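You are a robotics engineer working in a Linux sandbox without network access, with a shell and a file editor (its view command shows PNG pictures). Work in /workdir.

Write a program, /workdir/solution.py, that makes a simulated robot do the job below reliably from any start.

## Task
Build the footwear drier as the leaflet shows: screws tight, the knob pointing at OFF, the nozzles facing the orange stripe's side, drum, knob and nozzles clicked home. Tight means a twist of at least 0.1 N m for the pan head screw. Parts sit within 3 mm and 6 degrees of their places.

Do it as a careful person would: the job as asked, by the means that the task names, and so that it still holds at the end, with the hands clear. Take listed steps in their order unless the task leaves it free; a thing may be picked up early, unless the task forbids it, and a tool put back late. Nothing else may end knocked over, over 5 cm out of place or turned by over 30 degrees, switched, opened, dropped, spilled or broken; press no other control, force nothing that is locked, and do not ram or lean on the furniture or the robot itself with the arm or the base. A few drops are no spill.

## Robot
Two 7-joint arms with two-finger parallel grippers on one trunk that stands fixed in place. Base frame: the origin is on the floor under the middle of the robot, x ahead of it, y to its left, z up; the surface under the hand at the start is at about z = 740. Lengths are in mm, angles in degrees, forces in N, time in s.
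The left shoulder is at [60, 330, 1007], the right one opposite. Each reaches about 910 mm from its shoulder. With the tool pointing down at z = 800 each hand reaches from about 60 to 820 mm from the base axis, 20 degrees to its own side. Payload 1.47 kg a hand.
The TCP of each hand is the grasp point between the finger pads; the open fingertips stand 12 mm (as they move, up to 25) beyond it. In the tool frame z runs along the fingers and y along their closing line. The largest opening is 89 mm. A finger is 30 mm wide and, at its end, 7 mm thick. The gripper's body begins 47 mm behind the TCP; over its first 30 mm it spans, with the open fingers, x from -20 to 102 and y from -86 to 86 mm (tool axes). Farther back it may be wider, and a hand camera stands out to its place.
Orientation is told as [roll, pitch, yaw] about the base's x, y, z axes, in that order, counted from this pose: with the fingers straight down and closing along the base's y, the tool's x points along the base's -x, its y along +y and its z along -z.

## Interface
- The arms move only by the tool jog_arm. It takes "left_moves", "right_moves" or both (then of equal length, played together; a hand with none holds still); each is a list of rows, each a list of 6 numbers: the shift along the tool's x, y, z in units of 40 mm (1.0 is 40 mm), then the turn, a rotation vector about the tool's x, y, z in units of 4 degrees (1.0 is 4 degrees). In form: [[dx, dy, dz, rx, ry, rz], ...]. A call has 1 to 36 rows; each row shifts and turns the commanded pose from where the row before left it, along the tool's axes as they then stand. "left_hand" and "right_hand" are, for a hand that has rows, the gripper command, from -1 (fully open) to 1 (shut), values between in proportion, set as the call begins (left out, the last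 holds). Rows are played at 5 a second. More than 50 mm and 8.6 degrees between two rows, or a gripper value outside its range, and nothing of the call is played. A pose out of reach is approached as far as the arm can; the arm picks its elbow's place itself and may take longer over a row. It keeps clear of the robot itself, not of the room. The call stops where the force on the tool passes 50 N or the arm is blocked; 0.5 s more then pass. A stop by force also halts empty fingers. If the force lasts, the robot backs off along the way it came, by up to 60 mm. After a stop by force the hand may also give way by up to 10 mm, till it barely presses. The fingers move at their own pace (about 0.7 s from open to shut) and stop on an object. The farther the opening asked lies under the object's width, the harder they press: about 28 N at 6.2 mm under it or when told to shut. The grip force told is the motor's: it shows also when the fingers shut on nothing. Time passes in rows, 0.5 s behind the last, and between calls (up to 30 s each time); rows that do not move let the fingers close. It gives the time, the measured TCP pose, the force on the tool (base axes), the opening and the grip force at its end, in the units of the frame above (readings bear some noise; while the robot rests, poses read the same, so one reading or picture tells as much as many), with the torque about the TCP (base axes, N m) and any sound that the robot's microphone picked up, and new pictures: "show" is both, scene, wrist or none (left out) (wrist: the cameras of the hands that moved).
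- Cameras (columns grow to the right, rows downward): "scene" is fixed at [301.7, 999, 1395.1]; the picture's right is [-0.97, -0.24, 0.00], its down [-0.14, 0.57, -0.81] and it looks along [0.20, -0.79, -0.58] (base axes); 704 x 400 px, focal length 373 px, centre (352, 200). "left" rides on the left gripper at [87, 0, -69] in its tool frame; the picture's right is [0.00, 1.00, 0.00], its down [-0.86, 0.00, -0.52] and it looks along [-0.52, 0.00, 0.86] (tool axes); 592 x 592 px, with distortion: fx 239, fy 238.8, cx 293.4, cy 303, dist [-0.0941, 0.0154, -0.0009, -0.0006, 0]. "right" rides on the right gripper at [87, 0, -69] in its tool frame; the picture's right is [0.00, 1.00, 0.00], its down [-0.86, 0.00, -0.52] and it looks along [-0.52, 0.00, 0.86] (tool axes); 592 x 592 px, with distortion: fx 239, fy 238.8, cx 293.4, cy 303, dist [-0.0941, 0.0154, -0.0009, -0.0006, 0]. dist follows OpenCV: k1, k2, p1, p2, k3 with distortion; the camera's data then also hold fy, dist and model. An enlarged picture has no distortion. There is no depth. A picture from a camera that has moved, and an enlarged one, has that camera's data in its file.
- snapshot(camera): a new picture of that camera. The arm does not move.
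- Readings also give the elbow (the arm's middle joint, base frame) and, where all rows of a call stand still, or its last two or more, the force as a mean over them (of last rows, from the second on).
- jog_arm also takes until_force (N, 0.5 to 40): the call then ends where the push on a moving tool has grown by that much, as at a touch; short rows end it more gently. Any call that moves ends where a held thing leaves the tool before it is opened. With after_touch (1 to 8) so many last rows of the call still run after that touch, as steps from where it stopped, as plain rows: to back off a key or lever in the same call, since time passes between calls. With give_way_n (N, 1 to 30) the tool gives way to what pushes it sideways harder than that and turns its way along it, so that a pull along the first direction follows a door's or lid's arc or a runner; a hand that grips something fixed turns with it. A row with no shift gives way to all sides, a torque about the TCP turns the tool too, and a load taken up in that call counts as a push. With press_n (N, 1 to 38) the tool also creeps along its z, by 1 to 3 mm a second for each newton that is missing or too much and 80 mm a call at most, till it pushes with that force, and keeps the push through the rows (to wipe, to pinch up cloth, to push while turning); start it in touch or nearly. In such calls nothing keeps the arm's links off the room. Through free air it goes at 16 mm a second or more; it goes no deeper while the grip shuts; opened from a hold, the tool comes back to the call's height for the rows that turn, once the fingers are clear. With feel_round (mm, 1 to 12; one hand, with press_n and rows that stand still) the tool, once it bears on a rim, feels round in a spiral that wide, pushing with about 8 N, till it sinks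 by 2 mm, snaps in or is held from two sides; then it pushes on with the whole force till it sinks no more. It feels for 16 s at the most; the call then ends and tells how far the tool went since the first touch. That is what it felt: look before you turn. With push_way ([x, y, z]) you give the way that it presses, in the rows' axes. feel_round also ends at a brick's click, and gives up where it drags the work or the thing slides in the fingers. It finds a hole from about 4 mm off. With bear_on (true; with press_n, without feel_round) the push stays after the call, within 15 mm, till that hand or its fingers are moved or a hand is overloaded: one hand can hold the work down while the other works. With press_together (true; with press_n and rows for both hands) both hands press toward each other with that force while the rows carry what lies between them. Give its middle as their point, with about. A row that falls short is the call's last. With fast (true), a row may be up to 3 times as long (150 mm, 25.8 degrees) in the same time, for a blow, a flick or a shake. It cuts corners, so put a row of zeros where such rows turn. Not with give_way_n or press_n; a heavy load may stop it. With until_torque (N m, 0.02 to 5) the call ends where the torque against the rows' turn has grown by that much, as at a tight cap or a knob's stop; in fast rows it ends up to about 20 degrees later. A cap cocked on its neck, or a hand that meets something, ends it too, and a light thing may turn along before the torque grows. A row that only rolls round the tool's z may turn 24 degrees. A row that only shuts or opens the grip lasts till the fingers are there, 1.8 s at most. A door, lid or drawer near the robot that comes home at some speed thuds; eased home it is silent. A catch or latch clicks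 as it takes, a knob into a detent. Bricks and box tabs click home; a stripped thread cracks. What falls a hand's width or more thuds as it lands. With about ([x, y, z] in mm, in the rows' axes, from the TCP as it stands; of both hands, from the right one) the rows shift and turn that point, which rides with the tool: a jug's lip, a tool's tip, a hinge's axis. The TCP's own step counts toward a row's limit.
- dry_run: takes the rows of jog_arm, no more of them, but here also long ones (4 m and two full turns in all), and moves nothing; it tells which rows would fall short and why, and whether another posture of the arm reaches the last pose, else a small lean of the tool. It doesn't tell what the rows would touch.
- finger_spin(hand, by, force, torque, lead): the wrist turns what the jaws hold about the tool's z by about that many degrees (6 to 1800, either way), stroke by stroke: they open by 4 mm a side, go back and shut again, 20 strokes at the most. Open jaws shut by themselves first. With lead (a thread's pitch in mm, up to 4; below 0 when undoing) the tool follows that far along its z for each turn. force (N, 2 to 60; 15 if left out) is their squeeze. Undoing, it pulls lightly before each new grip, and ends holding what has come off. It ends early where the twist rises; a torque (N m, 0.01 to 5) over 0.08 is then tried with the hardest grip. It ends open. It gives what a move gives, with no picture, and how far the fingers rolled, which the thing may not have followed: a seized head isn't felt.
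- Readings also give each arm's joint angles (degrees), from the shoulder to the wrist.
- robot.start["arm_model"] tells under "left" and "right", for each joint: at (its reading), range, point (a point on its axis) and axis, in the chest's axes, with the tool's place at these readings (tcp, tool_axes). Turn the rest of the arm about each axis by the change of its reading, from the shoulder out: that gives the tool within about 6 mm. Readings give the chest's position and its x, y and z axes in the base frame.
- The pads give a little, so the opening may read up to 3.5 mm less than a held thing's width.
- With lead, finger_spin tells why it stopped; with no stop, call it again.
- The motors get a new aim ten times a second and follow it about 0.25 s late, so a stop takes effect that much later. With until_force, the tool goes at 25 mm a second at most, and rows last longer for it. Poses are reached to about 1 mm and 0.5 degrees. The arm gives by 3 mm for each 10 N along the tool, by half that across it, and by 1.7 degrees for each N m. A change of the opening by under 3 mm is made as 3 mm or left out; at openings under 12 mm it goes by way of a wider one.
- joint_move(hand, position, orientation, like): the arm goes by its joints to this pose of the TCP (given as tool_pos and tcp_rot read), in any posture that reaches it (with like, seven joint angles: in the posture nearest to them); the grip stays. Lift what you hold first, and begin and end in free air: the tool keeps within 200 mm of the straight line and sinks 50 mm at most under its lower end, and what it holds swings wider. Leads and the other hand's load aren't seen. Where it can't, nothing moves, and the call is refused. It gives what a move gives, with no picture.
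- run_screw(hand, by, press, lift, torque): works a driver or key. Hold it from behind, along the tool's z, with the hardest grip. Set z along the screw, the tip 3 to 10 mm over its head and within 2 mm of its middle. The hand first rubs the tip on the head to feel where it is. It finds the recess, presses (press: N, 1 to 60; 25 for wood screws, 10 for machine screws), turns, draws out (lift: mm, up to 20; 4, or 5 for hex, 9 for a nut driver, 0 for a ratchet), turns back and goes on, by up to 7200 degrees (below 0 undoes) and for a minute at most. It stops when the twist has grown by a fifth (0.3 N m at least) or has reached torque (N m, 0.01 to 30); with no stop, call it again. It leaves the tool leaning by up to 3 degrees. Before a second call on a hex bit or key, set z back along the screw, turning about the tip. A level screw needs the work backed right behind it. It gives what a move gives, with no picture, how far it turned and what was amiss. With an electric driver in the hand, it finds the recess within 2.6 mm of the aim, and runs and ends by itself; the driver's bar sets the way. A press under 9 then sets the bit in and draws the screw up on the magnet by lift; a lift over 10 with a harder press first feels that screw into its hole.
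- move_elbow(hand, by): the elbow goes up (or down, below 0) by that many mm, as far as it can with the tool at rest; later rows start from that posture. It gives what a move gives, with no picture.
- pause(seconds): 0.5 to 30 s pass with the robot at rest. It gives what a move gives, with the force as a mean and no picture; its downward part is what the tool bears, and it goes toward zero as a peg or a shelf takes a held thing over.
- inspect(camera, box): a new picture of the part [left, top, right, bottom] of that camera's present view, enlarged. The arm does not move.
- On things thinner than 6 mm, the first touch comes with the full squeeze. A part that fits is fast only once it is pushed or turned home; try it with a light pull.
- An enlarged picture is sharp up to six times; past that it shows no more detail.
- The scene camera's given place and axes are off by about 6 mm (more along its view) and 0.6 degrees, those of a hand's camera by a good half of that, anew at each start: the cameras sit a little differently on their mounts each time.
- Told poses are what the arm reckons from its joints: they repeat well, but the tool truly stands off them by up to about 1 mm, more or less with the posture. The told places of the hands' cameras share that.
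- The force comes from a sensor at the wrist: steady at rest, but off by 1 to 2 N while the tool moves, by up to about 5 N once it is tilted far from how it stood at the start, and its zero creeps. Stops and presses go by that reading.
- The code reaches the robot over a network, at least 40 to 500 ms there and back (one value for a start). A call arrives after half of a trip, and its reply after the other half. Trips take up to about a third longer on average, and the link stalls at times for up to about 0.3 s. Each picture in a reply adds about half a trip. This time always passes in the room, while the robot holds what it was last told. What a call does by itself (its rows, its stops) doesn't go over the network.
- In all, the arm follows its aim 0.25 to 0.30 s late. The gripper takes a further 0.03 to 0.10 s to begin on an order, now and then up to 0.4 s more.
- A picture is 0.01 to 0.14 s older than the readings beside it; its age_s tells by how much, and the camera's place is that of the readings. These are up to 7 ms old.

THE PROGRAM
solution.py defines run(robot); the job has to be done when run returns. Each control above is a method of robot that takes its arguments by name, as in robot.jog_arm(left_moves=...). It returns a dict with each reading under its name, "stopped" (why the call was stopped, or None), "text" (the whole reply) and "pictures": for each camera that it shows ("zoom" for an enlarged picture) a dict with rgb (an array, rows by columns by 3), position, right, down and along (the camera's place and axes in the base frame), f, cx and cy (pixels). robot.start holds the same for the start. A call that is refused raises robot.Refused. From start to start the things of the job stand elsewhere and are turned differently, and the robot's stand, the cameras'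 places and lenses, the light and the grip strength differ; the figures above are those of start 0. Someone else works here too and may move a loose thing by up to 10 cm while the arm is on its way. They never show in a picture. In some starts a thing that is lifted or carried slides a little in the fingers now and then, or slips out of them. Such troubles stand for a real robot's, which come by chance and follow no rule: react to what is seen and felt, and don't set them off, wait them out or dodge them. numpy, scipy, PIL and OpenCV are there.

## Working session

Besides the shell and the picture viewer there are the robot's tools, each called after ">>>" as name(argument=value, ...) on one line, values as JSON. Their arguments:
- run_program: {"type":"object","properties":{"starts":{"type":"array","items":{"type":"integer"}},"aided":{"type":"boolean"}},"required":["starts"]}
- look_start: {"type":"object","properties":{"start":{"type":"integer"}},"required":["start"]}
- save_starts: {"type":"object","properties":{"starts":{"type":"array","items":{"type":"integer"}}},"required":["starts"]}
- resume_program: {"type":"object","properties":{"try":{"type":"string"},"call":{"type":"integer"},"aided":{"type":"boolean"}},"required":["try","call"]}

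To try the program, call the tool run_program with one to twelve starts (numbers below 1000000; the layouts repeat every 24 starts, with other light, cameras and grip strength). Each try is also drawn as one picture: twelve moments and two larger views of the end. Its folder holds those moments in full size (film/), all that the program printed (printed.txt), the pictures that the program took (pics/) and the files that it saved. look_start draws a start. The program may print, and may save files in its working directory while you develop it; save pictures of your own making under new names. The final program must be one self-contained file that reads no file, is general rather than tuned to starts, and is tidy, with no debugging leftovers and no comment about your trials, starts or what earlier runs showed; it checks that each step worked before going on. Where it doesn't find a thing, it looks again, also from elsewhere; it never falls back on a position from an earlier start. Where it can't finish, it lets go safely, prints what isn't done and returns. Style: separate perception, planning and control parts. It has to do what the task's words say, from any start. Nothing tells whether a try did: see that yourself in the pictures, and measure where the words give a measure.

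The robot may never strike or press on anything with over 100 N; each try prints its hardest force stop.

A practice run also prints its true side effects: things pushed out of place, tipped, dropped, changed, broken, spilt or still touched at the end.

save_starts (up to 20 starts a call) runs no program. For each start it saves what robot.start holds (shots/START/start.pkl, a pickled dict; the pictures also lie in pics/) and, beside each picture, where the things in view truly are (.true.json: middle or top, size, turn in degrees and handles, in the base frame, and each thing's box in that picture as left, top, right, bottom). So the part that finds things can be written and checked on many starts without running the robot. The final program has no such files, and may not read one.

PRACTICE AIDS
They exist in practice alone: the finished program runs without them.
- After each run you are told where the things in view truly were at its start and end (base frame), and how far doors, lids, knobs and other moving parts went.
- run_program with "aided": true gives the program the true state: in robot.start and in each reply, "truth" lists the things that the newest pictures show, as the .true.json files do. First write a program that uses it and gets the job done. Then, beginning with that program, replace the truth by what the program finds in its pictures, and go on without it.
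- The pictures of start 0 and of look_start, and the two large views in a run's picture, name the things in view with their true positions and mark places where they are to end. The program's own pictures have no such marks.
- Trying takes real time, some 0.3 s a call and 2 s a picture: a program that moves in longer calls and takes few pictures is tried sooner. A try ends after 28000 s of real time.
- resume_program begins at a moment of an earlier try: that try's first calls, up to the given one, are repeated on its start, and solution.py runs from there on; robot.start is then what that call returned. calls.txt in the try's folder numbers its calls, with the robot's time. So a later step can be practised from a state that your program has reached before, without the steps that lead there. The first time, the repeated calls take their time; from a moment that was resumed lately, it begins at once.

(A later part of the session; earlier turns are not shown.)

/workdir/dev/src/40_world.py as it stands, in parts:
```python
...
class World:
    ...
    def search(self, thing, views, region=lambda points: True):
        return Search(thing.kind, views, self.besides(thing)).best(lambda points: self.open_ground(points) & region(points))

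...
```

```bash
cd /workdir; grep -h "held screw " runs/03[12]_start*/log.txt | awk '{print}' | grep -E "\[([0-9.]+, ){2,}" | cut -c1-260; echo; grep -h "measure plate" runs/03[12]_start*/log.txt | sed 's/.*measure plate//' | awk '{print}' | cut -c1-90 | sort -t'd' -k2 | awk 'NR%4==0' | head -30; python - <<'EOF'
import glob,re,collections
c=collections.Counter()
for f in glob.glob('/workdir/runs/03[12]_start*/log.txt'):
    for l in open(f):
        m=re.search(r'(refit|measure) (long|short) pipe.*tilt (\d+)/(\d+)',l)
        if m: c[m.group(1),int(m.group(3)),int(m.group(4))]+=1
print(sorted(c.items()))
EOF
```

```text
 673.1 #342   held screw [0.79, 0.79] d[0.1, 0.3, 0.2, -1.2, 0.1, -0.0] ERR[-0.9, 1.9, 0.1] tilt 79/79 
1067.0 #540   held screw [0.78, 0.78] d[0.2, 0.1, 0.0, 1.2, -0.2, -0.0] ERR[-0.9, 0.4, 0.1] tilt 79/79 
 913.8 #479   held screw [0.67, 0.67] d[0.5, 0.2, 0.2, -0.7, -0.0, -0.0] ERR[0.3, -0.2, 1.5] tilt 0/3 
 979.2 #513   held screw [0.75, 0.75] d[0.1, 0.1, -0.4, -0.0, -0.5, -0.0] ERR[0.5, -0.8, 0.9] tilt 0/1 
 765.0 #443   held screw [0.75, 0.74] d[0.3, -0.0, -0.1, 1.0, 0.0, -0.0] ERR[0.2, 1.0, 1.5] tilt 1/3 
 915.2 #506   held screw [0.8, 0.82] d[0.3, 0.1, -0.1, 0.5, -0.3, -0.0] ERR[-0.1, -0.7, 0.4] tilt 79/79 
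 659.1 #401   held screw [0.69, 0.69] d[0.3, 0.1, 0.1, -0.3, 0.0, -0.0] ERR[-0.6, 0.5, 1.2] tilt 0/2 
 688.8 #428   held screw [0.79, 0.79] d[-0.1, -0.1, 0.1, 0.7, 0.4, 0.0] ERR[0.4, 0.5, 1.5] tilt 0/1 
 732.4 #454   held screw [0.79, 0.83] d[0.3, 0.1, -0.2, -1.2, -1.3, -0.0] ERR[-0.5, 0.2, 1.7] tilt 2/4 
 674.6 #404   held screw [0.74, 0.74] d[0.4, 0.2, 0.1, 1.0, -0.3, -0.0] ERR[-0.5, 1.6, 0.1] tilt 79/80 
 714.6 #428   held screw [0.73, 0.72] d[0.3, -0.3, 0.1, -0.7, 0.4, 0.0] ERR[0.1, 0.3, 1.5] tilt 0/1 
 760.8 #458   held screw [0.76, 0.76] d[0.2, 0.1, 0.0, -0.3, 0.5, 0.0] ERR[0.4, 1.7, 0.2] tilt 78/79 
 811.4 #488   held screw [0.75, 0.77] d[0.1, 0.4, -0.2, -0.9, -0.5, -0.0] ERR[0.1, -0.2, 0.7] tilt 1/2 
 736.9 #393   held screw [0.57, 0.55, 0.56, 0.56, 0.53, 0.57, 0.53, 0.51, 0.52, 0.55, 0.55, 0.54, 0.49, 0.54, 0.53, 0.58, 0.63, 0.52, 0.53, 0.53, 0.49, 0.46, 0.44, 0.39, 0.4, 0.5, 0.43, 0.38, 0.36, 0.35, 0.37, 0.39] d[-1.1, 0.0, 0.3, -1.3, -0.5, 0.0] ERR[0.1, 
1530.8 #625   held screw [0.52, 0.55, 0.64, 0.7, 0.72, 0.71, 0.7, 0.71, 0.57, 0.54, 0.46, 0.43, 0.38, 0.38, 0.38, 0.37, 0.4, 0.46, 0.47, 0.5, 0.45, 0.39, 0.4, 0.36, 0.37, 0.38, 0.35, 0.38, 0.39, 0.38, 0.39, 0.4] d[-7.5, -0.8, 0.9, 0.1, 47.5, -0.0] ERR[-6.3, 1.
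 886.1 #478   held screw [0.7, 0.69] d[0.0, 0.5, 0.5, 0.8, 0.0, -0.0] ERR[-0.0, 0.2, 2.3] tilt 1/4 
 931.6 #501   held screw [0.77, 0.78] d[0.3, 0.3, 0.1, 1.4, -0.2, -0.0] ERR[0.1, 0.7, 0.9] tilt 78/79 
 992.5 #531   held screw [0.77, 0.76] d[0.1, 0.3, 0.4, 0.4, 0.5, 0.0] ERR[0.1, -0.1, 1.7] tilt 0/1 
 239.6 #106   held screw [0.79, 0.8] d[0.0, 0.4, 0.2, 1.0, -0.2, 0.0] ERR[-0.4, 1.6, 0.2] tilt 78/79 
1025.8 #553   held screw [0.69, 0.71] d[0.4, 0.2, 0.0, 0.7, -0.1, -0.0] ERR[-0.1, -0.5, 1.3] tilt 79/69 
 788.6 #404   held screw [0.67, 0.68] d[0.4, 0.4, -0.1, 0.7, -0.1, 0.0] ERR[-0.1, 0.7, 1.6] tilt 1/2 
 877.6 #450   held screw [0.52, 0.52, 0.55, 0.51, 0.56, 0.55, 0.61, 0.52, 0.54, 0.54, 0.52, 0.5, 0.47, 0.47, 0.48, 0.46, 0.5, 0.53, 0.52, 0.53, 0.51, 0.5, 0.47, 0.55, 0.58, 0.45, 0.48, 0.47, 0.43, 0.42, 0.39, 0.43] d[0.7, 6.1, -1.6, 0.6, -32.7, 0.0] ERR[1.3, 6
 748.3 #408   held screw [0.75, 0.76] d[0.3, 0.6, 0.4, 1.5, -0.3, 0.0] ERR[-0.9, 0.3, 0.0] tilt 78/79 
 844.2 #459   held screw [0.7, 0.73] d[-0.2, 0.1, 0.3, -0.6, 0.4, 0.0] ERR[0.6, 0.2, 0.9] tilt 0/3 

 [0.62, 0.63] d[-0.0, -0.2, 0.2, -0.1, -0.2, 0.0] ERR[-1.0, -0.1, 0.1] tilt 0/0 yaw+0 
 [0.61, 0.62] d[-0.0, -0.2, 0.3, -0.1, -0.2, 0.0] ERR[-0.8, 0.3, 0.4] tilt 0/0 yaw+0 
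 [0.71, 0.76] d[-0.0, -0.2, 0.4, -0.1, -0.0, -0.0] ERR[-1.5, 0.5, 0.5] tilt 0/0 yaw+0 
 [0.73, 0.77] d[-0.0, -0.2, 0.4, 0.2, 0.0, 0.0] ERR[-0.7, 0.3, -0.4] tilt 0/0 yaw+0 
 [0.72, 0.77] d[-0.0, -0.2, 0.5, 0.3, 0.0, -0.0] ERR[-0.4, 0.2, -0.4] tilt 0/0 yaw+0 
 [0.73, 0.79] d[-0.0, -0.3, 0.3, -0.1, 0.1, -0.0] ERR[-0.6, 1.3, 1.5] tilt 0/0 yaw+0 
 [0.71, 0.56] d[-0.1, -0.0, 0.4, -0.3, -0.1, 0.0] ERR[-0.3, 0.6, -0.6] tilt 0/0 yaw+0 
 [0.71, 0.77] d[-0.1, -0.1, 0.3, 0.1, -0.0, -0.0] ERR[-1.0, 0.1, 0.5] tilt 0/0 yaw+0 
 [0.76, 0.71] d[-0.1, -0.1, 0.3, 0.2, -0.1, 0.0] ERR[-1.3, 0.2, 0.4] tilt 0/0 yaw+0 
 [0.62, 0.61] d[-0.1, -0.2, 0.2, -0.2, -0.3, 0.0] ERR[-0.8, -0.1, -0.1] tilt 0/0 yaw+0 
 [0.71, 0.76] d[-0.1, -0.2, 0.3, 0.2, 0.1, -0.0] ERR[-0.9, 0.5, -0.0] tilt 0/0 yaw+0 
 [0.62, 0.61] d[-0.1, -0.3, 0.2, -0.2, -0.2, -0.0] ERR[-0.8, 0.1, 0.0] tilt 0/0 yaw+0 
 [0.75, 0.73] d[-0.1, 0.2, 0.0, -0.1, -0.2, -0.1] ERR[-0.6, 1.4, -0.6] tilt 0/0 yaw+0 
 [0.75, 0.68] d[-0.2, -0.1, 0.3, 0.1, 0.0, -0.1] ERR[-1.9, -0.1, -0.1] tilt 0/0 yaw+0 
 [0.77, 0.68] d[-0.2, -0.2, 0.1, 0.1, 0.0, 0.1] ERR[-1.7, -0.1, -0.2] tilt 0/0 yaw+0 
 [0.7, 0.65] d[-0.2, -0.2, 0.8, 0.3, -0.1, 0.1] ERR[-0.6, -0.0, 0.2] tilt 0/0 yaw+0 
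 [0.68, 0.62] d[-0.3, -0.1, 0.3, -0.2, -0.2, -0.1] ERR[0.3, 0.6, 0.4] tilt 0/0 yaw+0 
 [0.64, 0.58] d[-0.3, 0.1, 0.3, 0.3, -0.2, 0.1] ERR[-0.5, 0.4, 0.5] tilt 0/0 yaw+0 
 [0.71, 0.63] d[-0.4, -0.2, 0.5, 0.1, -0.1, 0.0] ERR[-0.4, 0.7, 0.6] tilt 0/0 yaw+0 
 [0.53, 0.78] d[-1.0, -0.0, 5.8, 0.0, -3.0, -0.1] ERR[-0.8, -0.5, 0.9] tilt 2/3 yaw+0 
 [0.73, 0.77] d[0.0, -0.1, 0.5, 0.3, -0.0, 0.0] ERR[-0.6, 0.2, -0.3] tilt 0/0 yaw+0 
 [0.69, 0.6] d[0.0, -0.3, 0.5, 0.1, -0.0, -0.0] ERR[-1.7, 0.1, -0.3] tilt 0/0 yaw+0 
 [0.73, 0.77] d[0.1, -0.2, 0.0, -0.2, -0.1, -0.0] ERR[-1.3, -0.7, 0.0] tilt 0/0 yaw+0 
 [0.73, 0.76] d[0.1, -0.2, 0.2, -0.0, -0.2, -0.0] ERR[-1.0, 0.2, 0.0] tilt 0/0 yaw+0 
 [0.49, 0.71] d[0.1, 0.0, 2.4, 0.1, -2.0, -0.0] ERR[-0.4, -0.4, -0.1] tilt 1/2 yaw+0 
 [0.72, 0.79] d[0.2, -0.1, 0.1, -0.2, -0.3, -0.0] ERR[-1.0, -0.5, -0.6] tilt 0/0 yaw+0 
 [0.59, 0.53] d[0.3, -0.1, 1.0, -0.3, 0.0, -0.0] ERR[-0.5, -0.0, 0.5] tilt 0/0 yaw+0 
 [0.73, 0.77] d[0.4, -0.9, 0.4, -0.1, -0.1, 0.1] ERR[-0.5, -0.1, 0.4] tilt 0/0 yaw+0 
 [0.78, 0.82] d[0.5, 0.8, 0.5, 0.1, -0.0, -0.1] ERR[-0.4, 1.3, 0.5] tilt 0/0 yaw+0 
 [0.73, 0.78] d[0.9, -0.8, 0.5, -0.0, -0.1, 0.0] ERR[-0.1, -1.0, 0.5] tilt 0/0 yaw+0 
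[(('measure', 0, 0), 124), (('measure', 0, 78), 6), (('measure', 0, 130), 1), (('measure', 0, 180), 2), (('measure', 1, 0), 9), (('measure', 2, 0), 3), (('refit', 0, 0), 159), (('refit', 0, 90), 10), (('refit', 0, 130), 1), (('refit', 0, 180), 20), (('refit', 1, 0), 2), (('refit', 1, 180), 4), (('refit', 2, 0), 1)]
```

```bash
cd /workdir; wc -l dev/src/*; cat dev/build.sh; cat dev/hook.py
```

```text
   292 dev/src/10_geometry.py
   166 dev/src/20_models.py
   132 dev/src/25_kinds.py
   233 dev/src/30_fit.py
   486 dev/src/35_search.py
   278 dev/src/40_world.py
   449 dev/src/50_planning.py
   153 dev/src/60_control.py
   508 dev/src/65_skills.py
   214 dev/src/70_job.py
  2911 total
#!/bin/bash
# build.sh [extra files]: concatenates the sources (and development hooks) into solution.py
cd /workdir; cat dev/src/*.py "$@" > solution.py; python3 -m py_compile solution.py && wc -l solution.py


# ---------------- development hook: logging, records for replay, saved states ----------------
import os, re, pickle, time, resource, traceback
_LOG = open('log.txt', 'w', buffering=1); _S = dict(t=0, n=0, truth=[], job=None, views=[])
def r1(x, n=1): return np.round(np.asarray(x, float), n).tolist()
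def log(*a): print('%6.1f #%d' % (_S['t'], _S['n']), *a, file=_LOG)
_NAMES = {'drier case': CASE, 'socket plate': PLATE, 'blower motor': MOTOR, 'blower drum': DRUM, 'heater block': HEATER, 'air filter': FILTER, 'clockwork timer': TIMER, 'scent pod': POD, 'timer knob': KNOB, 'long pipe': LONG_PIPE, 'short pipe': SHORT_PIPE, 'pan head screw': SCREW, 'air nozzle': NOZZLE}
def err(thing):
    c = [t for t in _S['truth'] if _NAMES.get(t['name']) is thing.kind]
    if not c or thing.local is None: return ''
    t = min(c, key=lambda t: norm(t['centre'] - thing.centre))
    return 'ERR%s tilt %d/%s' % (r1(thing.centre - t['centre']), angle_between(thing.pose[:3, 2], Z), t.get('tilt', 0)) + (' yaw%+d' % wrap(heading(thing.pose[:3, 0]) - t['yaw']) if len(thing.kind.spins) == 1 else '')
_CALLS = open('calls.log', 'w', buffering=1); _SEEN = set()
def _strays(truth):
    w = _S['job'].world
    for t in truth:
        c = [x for x in w.things if x.kind is _NAMES.get(t['name']) and x.local is not None]
        if c and len(c) == len(w.all_of(c[0].kind)):
            x = min(c, key=lambda x: norm(x.centre - t['centre'])); key = (t['name'], *np.round(np.array(t['centre']) / 10))
            if norm(x.centre - t['centre']) > 7 and key not in _SEEN: _SEEN.add(key); log('STRAY', t['name'], 'is', r1(t['centre'], 0), 'tilt', t.get('tilt'), 'yaw', t['yaw'], 'believed', r1(x.centre, 0), 'held' if isinstance(x.base, Arm) else 'seated' if x.base else 'loose')
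_call0 = Arm._call
def _call(self, name, **k):
    if _S['t'] > 4200: log('TIME CAP'); raise KeyboardInterrupt
    try: r = _call0(self, name, **k)
    except Trouble as t: log('REFUSED', t); raise
    _S['n'] += 1; _S['t'] = r.get('time_s', _S['t'])
    if r.get('truth'): _S['truth'] = r['truth'] + (_S['truth'] if name == 'inspect' else [])
    if name == 'snapshot': _strays(r.get('truth') or [])
    if name not in ('snapshot', 'inspect'):
        print(_S['n'], _S['t'], name, self.side[0], {a: len(b) if a.endswith('moves') else b for a, b in k.items()}, *(r.get(self.side + '_' + a) for a in ('tool_pos', 'tcp_rot', 'wrist_force', 'opening', 'joint angles', 'elbow')), r.get('stopped'), r.get('heard'), [l for l in r.get('text', '').splitlines() if not re.match(r'[a-z_ ]+: ', l)], file=_CALLS)
    o = {a: b for a, b in k.items() if a in ('until_force', 'press_n', 'by')}; s = self.side
    if 'pictures' in r and name in ('snapshot', 'inspect'): return r
    if o or r.get('stopped') or r.get('heard'):
        log('   .', s[0], name[:4], *('%s=%.3g' % (a[:5], b) for a, b in o.items()), r[s + '_tool_pos'], 'F', r[s + '_wrist_force'], 'o', r[s + '_opening'], 'TOUCH' if 'as much as was asked' in (r.get('stopped') or '') else (r.get('stopped') or '')[:90], r.get('heard') or '', r.get('turned') or '')
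    return r
Arm._call = _call
def _wrap(cls, name, before=None, after=None):
    f = getattr(cls, name)
    def g(*a, **k):
        t = time.process_time(); pre = before(*a, **k) if before else None
        r = f(*a, **k)
        if after: log(after(r, pre, *a, **k), '[%.0fs]' % (time.process_time() - t) if time.process_time() - t > 3 else '')
        return r
    setattr(cls, name, g)
def desc(m):
    if not m: return 'NONE'
    a, b = m.start @ m.grip, m.goal @ m.grip; P = Posture(m.arm.shoulder, np.array([a, b]))
    return '%s %s c%.1f w%d lean %d/%d tw %d/%d %s->%s %s' % (m.thing.kind.name, m.arm.side[0], m.cost, m.width, angle_between(a[:3, 2], -Z), angle_between(b[:3, 2], -Z), *P.twist, r1(a[:3, 3], 0), r1(b[:3, 3], 0), 'FINAL' if m.final else '')
_fit0 = fit; _FITS = []
def fit(*a, **k):
    r = _fit0(*a, **k); _FITS.append(round(r[1], 2)); return r
def dump(tag, world, thing, views):
    """everything needed to repeat a fit offline"""
    def v(x):
        x = copy.copy(x); d = dict(x.__dict__, rgb=cv2.imencode('.png', x.rgb)[1], screens=[(b.pose, next(o for o in range(100) if hand_shape(o) is b.shape)) for b in x.screens])
        if x.labels is not None: d['labels'] = cv2.imencode('.png', x.labels)[1]
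        return d
    os.makedirs('d', exist_ok=True)
    pickle.dump(dict(state=state(_S['job']), index=thing and world.things.index(thing), views=[v(x) for x in views], truth=_S['truth']), open('d/%04d_%s.pkl' % (_S['n'], tag), 'wb'))
def state(job):
    w, arms = job.world, job.hands.arms; ref = lambda b: None if b is None else ('a', arms.index(b)) if b in arms else ('t', w.things.index(b))
    seats = [s for _, _, ss in job.steps for s in ss if s]
    return dict(edges=w.edges, things=[(t.local, ref(t.base), t.found, dict(fast=t.fast)) for t in w.things], seats=[(ref(s.thing), s.sunk) for s in seats], shunned=job.hands.shunned,
                arms=[{k: ref(x) if k == 'load' else x for k, x in a.__dict__.items() if k != 'robot'} for a in arms], n=_S['n'], step=_S.get('step'))
def restore(job, st):
    w, arms = job.world, job.hands.arms; de = lambda r: None if r is None else (arms if r[0] == 'a' else w.things)[r[1]]
    w.edges = st['edges']; job.hands.shunned[:] = st['shunned']
    for t, (l, b, f, m) in zip(w.things, st['things']): t.local, t.base, t.found, t.fast = l, de(b), f, m['fast']
    for s, (t, c) in zip([s for _, _, ss in job.steps for s in ss if s], st['seats']): s.thing, s.sunk = de(t), c
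    for a, d in zip(arms, st['arms']): a.__dict__.update(d); a.load = de(d['load'])
def _pre(tag):
    def pre(w, thing, views): dump(tag, w, thing, views); _FITS.clear(); return thing.pose.copy()
    return pre
def _delta(pre, t): return r1(np.r_[t.centre - carry(pre, t.shape.centre), twist_of(inv(pre) @ t.kind.turned_like(t.pose, pre))[3:]])
_wrap(World, 'locate', _pre('locate'), lambda r, pre, w, t, v: '  locate %s %.2f at %s d%s %s' % (t.kind.name, r, r1(t.heart, 0), _delta(pre, t), err(t)))
_wrap(World, 'refit_held', _pre('held'), lambda r, pre, w, t, v: '  held %s %s d%s %s' % (t.kind.name, _FITS, _delta(pre, t), err(t)))
_wrap(World, 'measure', _pre('measure'), lambda r, pre, w, t, v: '  measure %s %s d%s %s' % (t.kind.name, _FITS, _delta(pre, t), err(t)))
_wrap(World, 'refit', lambda w, t, v: t.pose.copy(), lambda r, pre, w, t, v: '    refit %s %s %s d%s %s' % (t.kind.name, r, _FITS[-1], _delta(pre, t), err(t)))
_wrap(World, 'discover', lambda w, v, k: len(k) > 4 and dump('survey', w, None, v), lambda r, pre, w, v, k: 'discover; missing %s' % [t.kind.name for t in w.missing()] if len(k) > 4 else '')
_wrap(Hands, 'grasp', lambda h, m: log('GRASP', desc(m)), lambda r, pre, h, m: '  grasped %s o %.1f' % (r, m.arm.opening))
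_wrap(Hands, 'insert', lambda h, a, s, g: log(' insert: tool z at place %.1f entry %.1f loose %.1f idle %.1f' % ((g @ inv(a.load.local))[2, 3] - s.lowest, s.entry, s.loose, a.idle_force)))
_wrap(Hands, 'click', lambda h, s: log(' click', s.kind.name))
_wrap(Hands, 'drag', lambda h, a, p: log(' drag', r1(p[0][:2, 3], 0), r1(p[-1][:2, 3], 0), round(gap(p[0], p[-1])[1])))
_wrap(Hands, 'check', lambda h, t, s: log('CHECK', t.kind.name))
_wrap(Hands, 'drive', None, lambda r, pre, h, m, s: '  driven fast %s sunk %.1f' % (s.thing.fast, s.sunk))
_wrap(Hands, 'examine', lambda h, t: log('EXAMINE', t.kind.name, r1(t.heart, 0)))
_wrap(Hands, 'survey', lambda h, *a: log('SURVEY', a))
_wrap(Hands, 'nudge', lambda h, s: log('NUDGE', s.thing.kind.name, s.arm.side[0], 'c%.1f' % s.cost, r1(s.thing.heart, 0), r1(s.start[:3, 3], 0), r1(s.end[:3, 3], 0)))
_wrap(World, 'review', lambda w, v: dump('review', w, None, v), lambda r, pre, w, v: 'REVIEW; missing %s' % [t.kind.name for t in w.missing()])
_wrap(Arm, 'unwind', lambda h, *a: log('UNWIND'))
_wrap(Planner, 'toward', None, lambda r, pre, p, *a: ' plan ' + ('ok' if r else 'NONE ' + p.kind.name))
_t0 = Trouble.__init__
def _trouble(self, *a): Exception.__init__(self, *a); log('TROUBLE', *a); dump('trouble', _S['job'].world, None, [])
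Trouble.__init__ = _trouble
_do0 = Job.do
def _do(self, step, seat):
    index = [(s, x) for _, s, xs in self.steps for x in xs].index((step, seat)); _S['step'] = index
    if index > _S.get('stop', 99): raise KeyboardInterrupt
    if index > _S.get('far', -1):
        _S['far'] = index
        log('STEP', index, step.__name__, seat.kind.name if seat else '', 'cpu %.0f rss %d' % (time.process_time(), resource.getrusage(0).ru_maxrss / 1000))
        dump('step%d' % index, self.world, None, [])
    return _do0(step, seat)
Job.do = _do
def run(robot):
    resumed = 'arm_model' not in robot.start
    if resumed:
        st = pickle.load(open(open('/workdir/dev/resume.txt').read().strip(), 'rb'))['state']
        s0 = pickle.load(open('/workdir/shots/0/start.pkl', 'rb')); robot.start = {**s0, **{k: v for k, v in robot.start.items() if k != 'pictures'}}
    job = _S['job'] = Job(robot)
    if os.path.exists('/workdir/dev/stop.txt'): _S['stop'] = int(open('/workdir/dev/stop.txt').read())
    if resumed: restore(job, st); _S['far'], _S['n'] = st['step'] - 1, st['n']
    try: job.run()
    except KeyboardInterrupt: pass
    except Exception: log('CRASH', traceback.format_exc()); raise
    log('END cpu %.0f rss %d' % (time.process_time(), resource.getrusage(0).ru_maxrss / 1000))
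```

```bash
cd /workdir; cat dev/src/65_skills*
```

```text
class Seat:
    """The place of a part on a base (a thing, or the part in another seat). Heights count from that place.

    entry   the height at which the part meets the seat's rim
    loose   the height at which it comes to rest, before it is clicked or screwed home
    let_go  the height at which the fingers leave it to drop in, if they cannot follow it down
    """

    def __init__(self, kind, base, place, entry, loose=0.0, let_go=None):
        self.kind, self._base, self.place = kind, base, place
        self.entry, self.loose, self.let_go = entry, loose, let_go
        self.thing, self.sunk = None, 0.0       # the part in it, and how far that has been screwed in

    @property
    def base(self):
        return self._base.thing if isinstance(self._base, Seat) else self._base

    @property
    def is_filled(self):
        return self.thing is not None and self.thing.base is self.base is not None

    @property
    def is_open(self):
        """Whether it is empty, and on a base that is in its place."""
        on_hand = self._base.is_filled if isinstance(self._base, Seat) else self._base.found
        return on_hand and not self.is_filled

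    @property
    def home(self):
        return self.base.pose @ self.place

    @property
    def lowest(self):
        return self.loose if self.let_go is None else self.let_go

    @property
    def target(self):
        """The pose to which the hand brings the part."""
        return self.home @ shift(z=self.lowest)

    @property
    def rise(self):
        """How far above the target the hand takes its last look."""
        return self.entry - self.lowest + 22

    def holds(self, thing):
        """Whether a part sits in the seat, loose or fast."""
        error = twist_of(inv(self.home) @ self.kind.turned_like(thing.pose, self.home))
        return norm(error[:2]) < 3 and -4 < error[2] < self.loose + 4 and norm(error[3:5]) < (12 if self.let_go else 6)

    def take(self, thing):
        """Notes that the part is in the seat. One that can turn there keeps its heading."""
        yaw = twist_of(inv(self.home) @ thing.pose)[5] if self.kind in (KNOB, NOZZLE) else 0
        self.thing, thing.base = thing, self.base
        thing.local = self.place @ shift(z=0 if thing.fast else self.loose - self.sunk) @ turn(Z, yaw)


class Hands:
    """The skills of the two arms: looking for things, taking them, and putting them in place."""

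    SURVEY = {"left": ((380, 700), (620, 580), (400, 420), (660, 300), (400, 130), (620, 60)),
              "right": ((400, -60), (640, -130), (640, -350), (400, -330))}
    PECKS = [(0, 0), (1, 0), (-1, 0), (0, 1), (0, -1), (2, 0), (-2, 0), (1, 1), (-1, -1), (1, -1), (-1, 1), (3, 0), (-3, 0)]
    TORQUE, RECESS = 0.25, 5                    # N m to which a screw is tightened; how deep the driver sits in its head

    def __init__(self, robot, world):
        self.world, self.arms = world, [Arm(robot, "left"), Arm(robot, "right")]
        self.shunned = []                               # tool poses at which something has gone wrong
        self.pressed = []                               # the parts that have been pressed home
        self.holster_tries = 0                          # how often the screwdriver, as now held, has been taken there
        self.holster = Seat(DRIVER, world.one(JIG), shift(*HOLSTER, 11.5), entry=73)

    def planner(self, thing, **options):
        return Planner(self.world, thing, self.arms, self.shunned, **options)

    # ---- Travelling ----

    def _route(self, arm, goal, opening):
        points = [hand_cloud(round(width))[0][::3] for width in (arm.opening, opening) if width is not None]
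        if arm.load is not None:
            points.append(load_points(arm.load.kind, inv(arm.load.local)))
        unseen = max((thing.kind.height for thing in self.world.missing()), default=0)
        relief = Relief(self.world.besides(arm.load), TABLE + unseen)
        return route(arm.shoulder, relief, arm.aim, goal, np.vstack(points), arm.twist)

    def _follow(self, arm, poses, goal, opening):
        """Straight up, along the poses, and then warily straight down."""
        if gap(arm.aim, poses[0])[0] > 2:
            arm.move(poses[0])
        arm.move(*poses, opening=opening)
        arm.raise_elbow()
        if gap(arm.aim, goal)[0] > 0.5:
            arm.move(goal, until_force=12)

    def park(self, arm):
        if not arm.parked:
            poses = self._route(arm, arm.parking, None)
            if poses is not None:
                try:
                    self._follow(arm, poses, arm.parking, None)
                except Trouble:
                    if arm.bumped or arm.load is not None:
                        raise
            if gap(arm.pose, arm.parking)[0] > 10 or not arm.raise_elbow() or arm.wound_up:
                arm.unwind(arm.parking)
            arm.parked = True

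    def travel(self, arm, goal, opening=None):
        """Takes the hand over all things to the goal. The other arm makes room first."""
        for other in self.arms:
            if other is not arm or (arm.wound_up and arm.load is None):
                self.park(other)
        poses = self._route(arm, goal, opening)
        if poses is None:
            self.park(arm)
            poses = self._route(arm, goal, opening)
        if poses is None:
            raise Trouble(f"the {arm.side} hand has no way to its goal")
        arm.parked = False
        self._follow(arm, poses, goal, opening)

    # ---- Looking ----

    def look(self, arm, *clouds):
        """The hand's view, and enlarged views of the clouds of points."""
        view = arm.look()
        label_colours(view, arm.table_hue)
        self.world.blank_room(view)
        self.world.notice_gone(view)
        return [view] + [enlarged for points in clouds for enlarged in arm.enlarge(view, points)]

    def survey(self, offset=(0, 0), yaw=180):
        """Views of the whole table, for each arm."""
        views = {arm: [] for arm in self.arms}
        for arm in self.arms:
            for place in self.SURVEY[arm.side]:
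                pose = pointing_down((*np.add(place, offset), TABLE + 320), yaw, 28)
                if np.isfinite(Posture(arm.shoulder, pose[None]).strain(lenient=1)[0]):
                    self.travel(arm, pose, Arm.WIDEST)
                    views[arm].append(arm.look())
        return views

    def first_survey(self):
        """Surveys the table, and learns from it how each camera sits and what colour it gives the table."""
        world, by_arm = self.world, self.survey()
        for arm, views in by_arm.items():
            arm.mount = fit_mount(views, arm.mount, arm.opening)
            arm.table_hue = table_hue(views)
            for view in views:
                label_colours(view, arm.table_hue)
        everything = sum(by_arm.values(), [])
        world.outline_table(everything)
        world.discover(everything, (EASEL, CASE, PLATE, RACK))
        for (arm, views), kinds in zip(by_arm.items(), ((CASE, PLATE), (CASE, RACK))):
            bodies = [thing for thing in world.besides() if thing.kind in kinds]
            if bodies:
                arm.mount = arm.mount @ fit_tilt(bodies, views, inv(arm.mount)[:3, 3])
        for view in everything:
            world.blank_room(view)
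        for thing in world.besides():
            thing.pose = Search(thing.kind, everything, world.besides(thing)).refine(thing.pose, 2.0)[0]
        return everything

    def later_survey(self, offset=(0, 0), yaw=180):
        by_arm = self.survey(offset, yaw)
        for arm, views in by_arm.items():
            for view in views:
                label_colours(view, arm.table_hue)
                self.world.blank_room(view)
                self.world.notice_gone(view)
        return sum(by_arm.values(), [])

    def overlook(self, thing, earlier, *clouds):
        """Views of a thing from a good side, other than that of the earlier views."""
        arm, tool = plan_view(self.arms, self.world, thing, [view.eye for view in earlier])
        if arm is None:
            return []
        self.travel(arm, tool, Arm.WIDEST)
        return self.look(arm, *clouds or [thing.corners()])

    def examine(self, thing):
        """Looks closely at where a thing is thought to be, and from further sides as long as doubt remains."""
        views = self.overlook(thing, []) if thing.kind in (CASE, PLATE) else []
        for _ in range(3):
            earlier, before = views[-2:], thing.heart
            views = earlier + self.overlook(thing, earlier)
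            if len(views) == len(earlier):
                return
            merit = self.world.locate(thing, views)
            settled, plain = norm(thing.heart - before) < 15, thing.kind.is_at_rest(thing.pose)
            if (plain and merit > (World.SURE if settled else 0.72)) or (earlier and settled):
                return

    def track_down(self, views):
        """Takes in what the views show of the missing things, and examines the likely places of the rest."""
        case, refuted = self.world.one(CASE), collections.defaultdict(list)
        self.world.discover(views, INVENTORY)
        for thing in self.world.missing():
            for _ in range(6 if thing.kind is SCREW else 2):
                pose, merit = self.world.search(thing, views, away_from(refuted[thing.kind]))
                if merit > 0:
                    thing.pose = pose
                    self.examine(thing)
                    if thing.found:
                        break
                    refuted[thing.kind].append(carry(pose, thing.kind.heart))
            if case.found and not thing.found:
                thing.pose = case.pose @ shift(z=LEDGE)
                self.examine(thing)

    def find_missing(self):
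        """Looks for each missing thing where it was last, and then all over the table from new sides."""
        for thing in self.world.missing():
            if thing.local is not None:
                self.examine(thing)
        for offset, yaw in (((0, 0), 180), ((-30, 90), 150), ((20, -90), 210)):
            if self.world.missing():
                self.track_down(self.later_survey(offset, yaw))
        if self.world.missing():
            raise Trouble(f"the {self.world.missing()[0].kind.name} cannot be found")

    # ---- Taking and putting ----

    def grasp(self, move):
        """Takes hold of a thing. Returns False, without doing so, if it is not where the move expects it."""
        arm, thing = move.arm, move.thing
        with self.shunning(move.start @ move.grip):
            self.travel(arm, shift(z=HOVER) @ move.start @ move.grip, pick_opening(move.width))
            views = self.look(arm, thing.corners())
            if thing.base is None:
                self.world.locate(thing, views)
            elif not self.world.refit(thing, views):
                raise Trouble(f"the {thing.kind.name} is not where it was")
            start = thing.kind.turned_like(thing.pose, move.start)
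            distance, angle = gap(start @ shift(*thing.kind.heart), move.start @ shift(*thing.kind.heart))
            if not thing.found or distance > 4 or angle > 5:
                if thing.found and thing.base is None and not thing.kind.is_at_rest(thing.pose):
                    self.examine(thing)
                return False
            self._descend(arm, thing, start @ move.grip)
            arm.set_opening(0)
            if not -4.5 - 3 * (thing.kind is SCREW) < arm.opening - move.width < 3:
                width = arm.opening
                arm.set_opening(pick_opening(move.width))
                raise Trouble(f"the fingers shut to {width:.0f} mm on the {thing.kind.name}")
        error = twist_of(inv(start @ move.grip) @ arm.pose) * (1, 0, 1, 0, 1, 0)        # the pads settle the rest
        thing.base, thing.local, arm.load = arm, inv(move.grip @ pose_of(error)), thing
        self.holster_tries = 0
        return True

    @contextlib.contextmanager
    def shunning(self, tool):
        """Keeps later plans away from this pose of the tool, if trouble arises."""
        try:
            yield
        except Trouble:
            self.shunned.append(tool)
            raise

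    def _descend(self, arm, thing, tool):
        """Lowers the open hand round a thing. Where the fingertips must all but touch the ground, it feels for it."""
        clearance = carry(tool, hand_cloud(round(arm.opening))[0])[:, 2].min() - thing.corners()[:, 2].min()
        arm.move(shift(z=HOVER - 10) @ tool)
        if clearance < 2 and thing.base is None and not arm.touch(shift(z=2) @ tool, 8, 5):
            if arm.touch(shift(z=-clearance - 2.5) @ tool, 3, 0.5) and arm.pose[2, 3] < tool[2, 3] + 2:
                tool = shift(z=arm.pose[2, 3] + max(clearance, 0.8) - tool[2, 3]) @ tool
        arm.touch(tool, 8, 5)
        if gap(arm.pose, tool)[0] > 3:
            arm.bumped = True
            raise Trouble(f"the hand met something on its way down to the {thing.kind.name}")

    def release(self, arm, base=None):
        """Opens the fingers a little and lifts them clear."""
        arm.load.ride_on(base)
        arm.load = None
        arm.set_opening(release_opening(arm.opening + 1))
        arm.rise(10, stride=5)
        arm.rise(HOVER - 10)

    def deliver(self, move, seat=None):
        """Carries the held thing to the move's goal; if it has slid too far for that, it is set down elsewhere."""
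        arm, thing = move.arm, move.thing
        for _ in range(4):
            rise = seat.rise if move.final else HOVER
            self.travel(arm, shift(z=rise) @ move.goal @ move.grip)
            foot = thing.corners()[thing.corners()[:, 2] < thing.corners()[:, 2].min() + 50]
            views = self.look(arm, np.vstack([foot, foot - move.final * rise * Z]))
            if not self.world.refit_held(thing, views):
                break
            if move.final and not self.world.refit(seat.base, views):
                if seat is self.holster:
                    self.world.locate(seat.base, views)
                raise Trouble(f"the {seat.base.kind.name} is not where it was")
            goal = thing.kind.turned_like(seat.target, move.goal) if move.final else move.goal
            distance, angle = gap(goal @ inv(thing.local), move.goal @ move.grip)
            if distance < 6 and angle < 4:
                return self.insert(arm, seat, goal) if move.final else self.set_down(arm, goal)
            planner = self.planner(thing)
            move = move.final and planner.direct(seat.target, seat.rise) or planner.aside()
            if move is None:
                break
        raise Trouble(f"the {thing.kind.name} sits badly in the fingers")

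    def set_down(self, arm, goal):
        """Lowers the held thing till it touches, and lets go. If that is not where it should, it has to be sought."""
        thing, tool = arm.load, goal @ inv(arm.load.local)
        arm.move(shift(z=HOVER - 10) @ tool, until_force=6)
        for height, force, stride in ((4, 6, 5), (-4, 3, 0.7), (-60, 3, 2)):
            if arm.touch(shift(z=height) @ tool, force, stride):
                break
        as_planned = gap(arm.pose, tool)[0] < 6 and thing.kind.is_at_rest(goal)
        self.release(arm)
        thing.pose, thing.found = goal, as_planned

    def nudge(self, stroke):
        """Pushes or drags a thing with the shut fingertips. It and its neighbours must then be sought anew."""
        arm = stroke.arm
        self.shunned.append(stroke.start)
        self.travel(arm, shift(z=30) @ stroke.start, 0)
        on_top = norm((stroke.start[:3, 3] - stroke.thing.heart)[:2]) < 1
        if arm.touch(shift(z=-8 * on_top) @ stroke.start, 3, 1.5):
            arm.wipe(shift(z=arm.aim[2, 3] - stroke.end[2, 3]) @ stroke.end, 4)
        else:
            arm.touch(stroke.end, 8, 3)
        arm.rise(HOVER)
        for thing in self.world.loose():
            thing.found = norm(thing.heart - stroke.thing.heart) > stroke.thing.shape.radius + 30

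    def insert(self, arm, seat, goal):
        """Lowers the held part into its seat, trying round about if it lands on the rim, and checks that it is in."""
        thing, delicate = arm.load, seat.let_go is not None
        tool, spacing = shift(z=-seat.lowest) @ goal @ inv(thing.local), 1.0 if delicate else 1.8
        sight = unit((thing.heart - carry(arm.pose, arm.mount[:3, 3])) * (1, 1, 0))
        arm.snapped, height = False, seat.entry + 11
        with self.shunning(tool):
            for along, aside in self.PECKS:
                aim = moved(tool, spacing * (along * sight + aside * np.cross(Z, sight)))
                arm.move(shift(z=height + 4) @ aim, stride=10)
                if delicate:
                    arm.touch(shift(z=seat.entry + 3) @ aim, 3, 2)
                    arm.touch(shift(z=seat.lowest) @ aim, 2, 0.5)
                else:
                    arm.touch(shift(z=seat.lowest - 1) @ aim, 4, 1.5)
                    arm.press(6, 2.5)
                height = arm.pose[2, 3] - tool[2, 3]
                if height < seat.entry - max(2.3, 0.3 * (seat.entry - seat.lowest)):
                    break
                arm.rise(4 if delicate else 6, stride=3)
            else:
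                raise Trouble(f"the {thing.kind.name} does not go into its seat")
            if not delicate:
                if height > seat.loose + 1:
                    arm.press(14, 3)
                arm.ease()
                if arm.pose[2, 3] - tool[2, 3] > seat.loose + 4:
                    raise Trouble(f"the {thing.kind.name} sticks above its seat")
            thing.fast = arm.snapped
            self.release(arm)
            seat.take(thing)
            self.confirm(arm, seat)

    def is_seated(self, seat, views):
        """Whether the views show the part in its seat. If they do not seem to, it is looked at from two more sides."""
        thing = seat.thing
        for attempt in range(3):
            if attempt:
                views = self.overlook(thing, views) + views[:2 * (attempt - 1)]
            before = thing.local
            seated = self.world.measure(thing, views) and seat.holds(thing)
            thing.local = thing.local if seated else before
            seat.take(thing)
            if seated:
                return True
        return False

    def confirm(self, arm, seat):
        if not self.is_seated(seat, self.look(arm, seat.thing.corners())):
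            raise Trouble(f"the {seat.kind.name} is not in its seat")

    def check(self, stand, seats):
        """Looks whether the case or the jig is still in its place, and all that shows of the parts seated on it."""
        def showing():
            return (seat for seat in seats
                    if seat.is_filled and seat.thing.rides_on(stand) and not self.world.is_covered(seat.thing))

        views = self.overlook(stand, [], stand.corners(), *(seat.thing.corners() for seat in showing()))
        plate = self.world.one(PLATE)
        if not self.world.refit(plate if plate.base is stand else stand, views[:1]):
            self.examine(stand)
        for seat in showing():
            thing = seat.thing
            zooms = sorted((view for view in views[1:] if view.frames(thing.corners()).all()), key=lambda view: view.focal)
            if stand.found and not self.is_seated(seat, views[:1] + zooms[-1:]):
                thing.ride_on(None)
                self.examine(thing)

    def click(self, seat):
        """Presses a part home with the shut fingertips till it clicks, or for a second time with all force."""
        thing = seat.thing
        arm, tool = plan_press(self.arms, Relief(self.world.besides()), carry(thing.pose, thing.kind.height * Z))
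        if arm is None:
            raise Trouble(f"no hand can press on the {thing.kind.name}")
        self.travel(arm, shift(z=25) @ tool, 0)
        arm.snapped, arm.idle_force = False, 0.0
        arm.move(shift(z=8) @ tool)
        arm.touch(shift(z=-8) @ tool, 3, 1.5)
        for force in (12, 22, 31, 38, 38):
            if not arm.snapped:
                arm.press(force, 2.5)
        arm.ease()
        sunk = tool[2, 3] - arm.pose[2, 3]
        arm.rise(10, stride=5)
        arm.rise(HOVER - 20)
        thing.fast = arm.snapped or (thing in self.pressed and sunk > seat.loose - 2)
        self.pressed.append(thing)
        seat.take(thing)
        self.confirm(arm, seat)
        if not thing.fast:
            raise Trouble(f"the {thing.kind.name} has not clicked")

    def straighten(self, seat):
        """Turns a seated part till it points the right way."""
        thing = seat.thing
        for _ in range(4):
            error = twist_of(inv(thing.pose) @ seat.home)[5]
            if abs(error) < 3:
                return
            move = self.planner(thing).direct(thing.pose @ turn(Z, error), 0)
            if move is None:
                break
            if self.grasp(move):
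                try:
                    move.arm.move(thing.pose @ turn(Z, twist_of(inv(thing.pose) @ seat.home)[5]) @ inv(thing.local), stride=2)
                finally:
                    self.release(move.arm, seat.base)
                self.confirm(move.arm, seat)
        raise Trouble(f"the {thing.kind.name} does not point the right way")

    def drag(self, arm, path):
        """Draws the held case along the path, with the gripped wall a little off the table."""
        case, grip = arm.load, inv(arm.load.local)
        try:
            for pose in path:
                if arm.touch(shift(z=3) @ pose @ grip, 25, 5):
                    break
            arm.touch(shift(z=-3) @ arm.aim, 10, 1)
        finally:
            self.release(arm)
            case.pose = upright(case.pose)
        self.examine(case)

    def drive(self, move, seat):
        """Sets the held screwdriver on a screw and turns it. The screw is fast if it is then tight and down."""
        arm, driver, screw = move.arm, move.thing, seat.thing
        self.travel(arm, shift(z=20) @ move.goal @ move.grip)
        views = self.look(arm, np.vstack([screw.corners(), driver.pose[:3, 3] + 30 * Z]))
        if not self.world.refit_held(driver, views) or not self.world.measure(screw, views):
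            raise Trouble("the screw and the screwdriver's tip are not both seen")
        seat.take(screw)
        plumb = pointing_down((0, 0, 0), heading(-arm.aim[:3, 0]))
        on_head = moved(plumb, carry(screw.pose, SCREW.height * Z) - carry(plumb, driver.local[:3, 3]))
        arm.move(shift(z=15) @ on_head)
        arm.move(shift(z=6) @ on_head, stride=5)
        stopped = next(filter(None, (arm.run_screw(self.TORQUE) for _ in range(8))), "")
        lowest = arm.pose
        arm.rise(8, stride=4)
        arm.rise(22)
        views = self.look(arm, np.vstack([screw.corners(), driver.pose[:3, 3] + 30 * Z]))
        self.world.refit_held(driver, views)
        proud = carry(inv(seat.home) @ lowest, driver.local[:3, 3])[2] + self.RECESS - SCREW.height
        seat.sunk = np.clip(seat.loose - proud, 0, seat.loose)
        seat.take(screw)
        screw.fast = self.world.measure(screw, views) and "grown" in stopped and proud < 2.5
        seat.take(screw)

    def free(self, arm):
        """Leaves the hand empty: the screwdriver goes back to its holster, a part onto the table."""
        thing = arm.load
        if thing is None:
            return
        arm.pause()
        if arm.is_empty():
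            arm.load = None
            return self.world.lose(thing)
        seen = self.world.refit_held(thing, self.look(arm, thing.corners()))
        planner = self.planner(thing)
        if thing.kind is DRIVER and seen and self.holster.is_open and self.holster_tries < 3:
            move = planner.direct(self.holster.target, self.holster.rise)
            if move:
                self.holster_tries += 1
                return self.deliver(move, self.holster)
        move = planner.aside() or planner.anyhow()
        if move is None:
            raise Trouble(f"there is no room to set the {thing.kind.name} down")
        self.travel(arm, shift(z=HOVER) @ move.goal @ move.grip)
        self.set_down(arm, move.goal)
        thing.found &= seen

    def back_off(self):
        """Lifts the hands that have run into something. Returns whether there were any."""
        bumped = [arm for arm in self.arms if arm.bumped]
        for arm in bumped:
            with contextlib.suppress(Trouble):
                arm.rise(40, stride=10)
            arm.bumped = False
        return bool(bumped)
```

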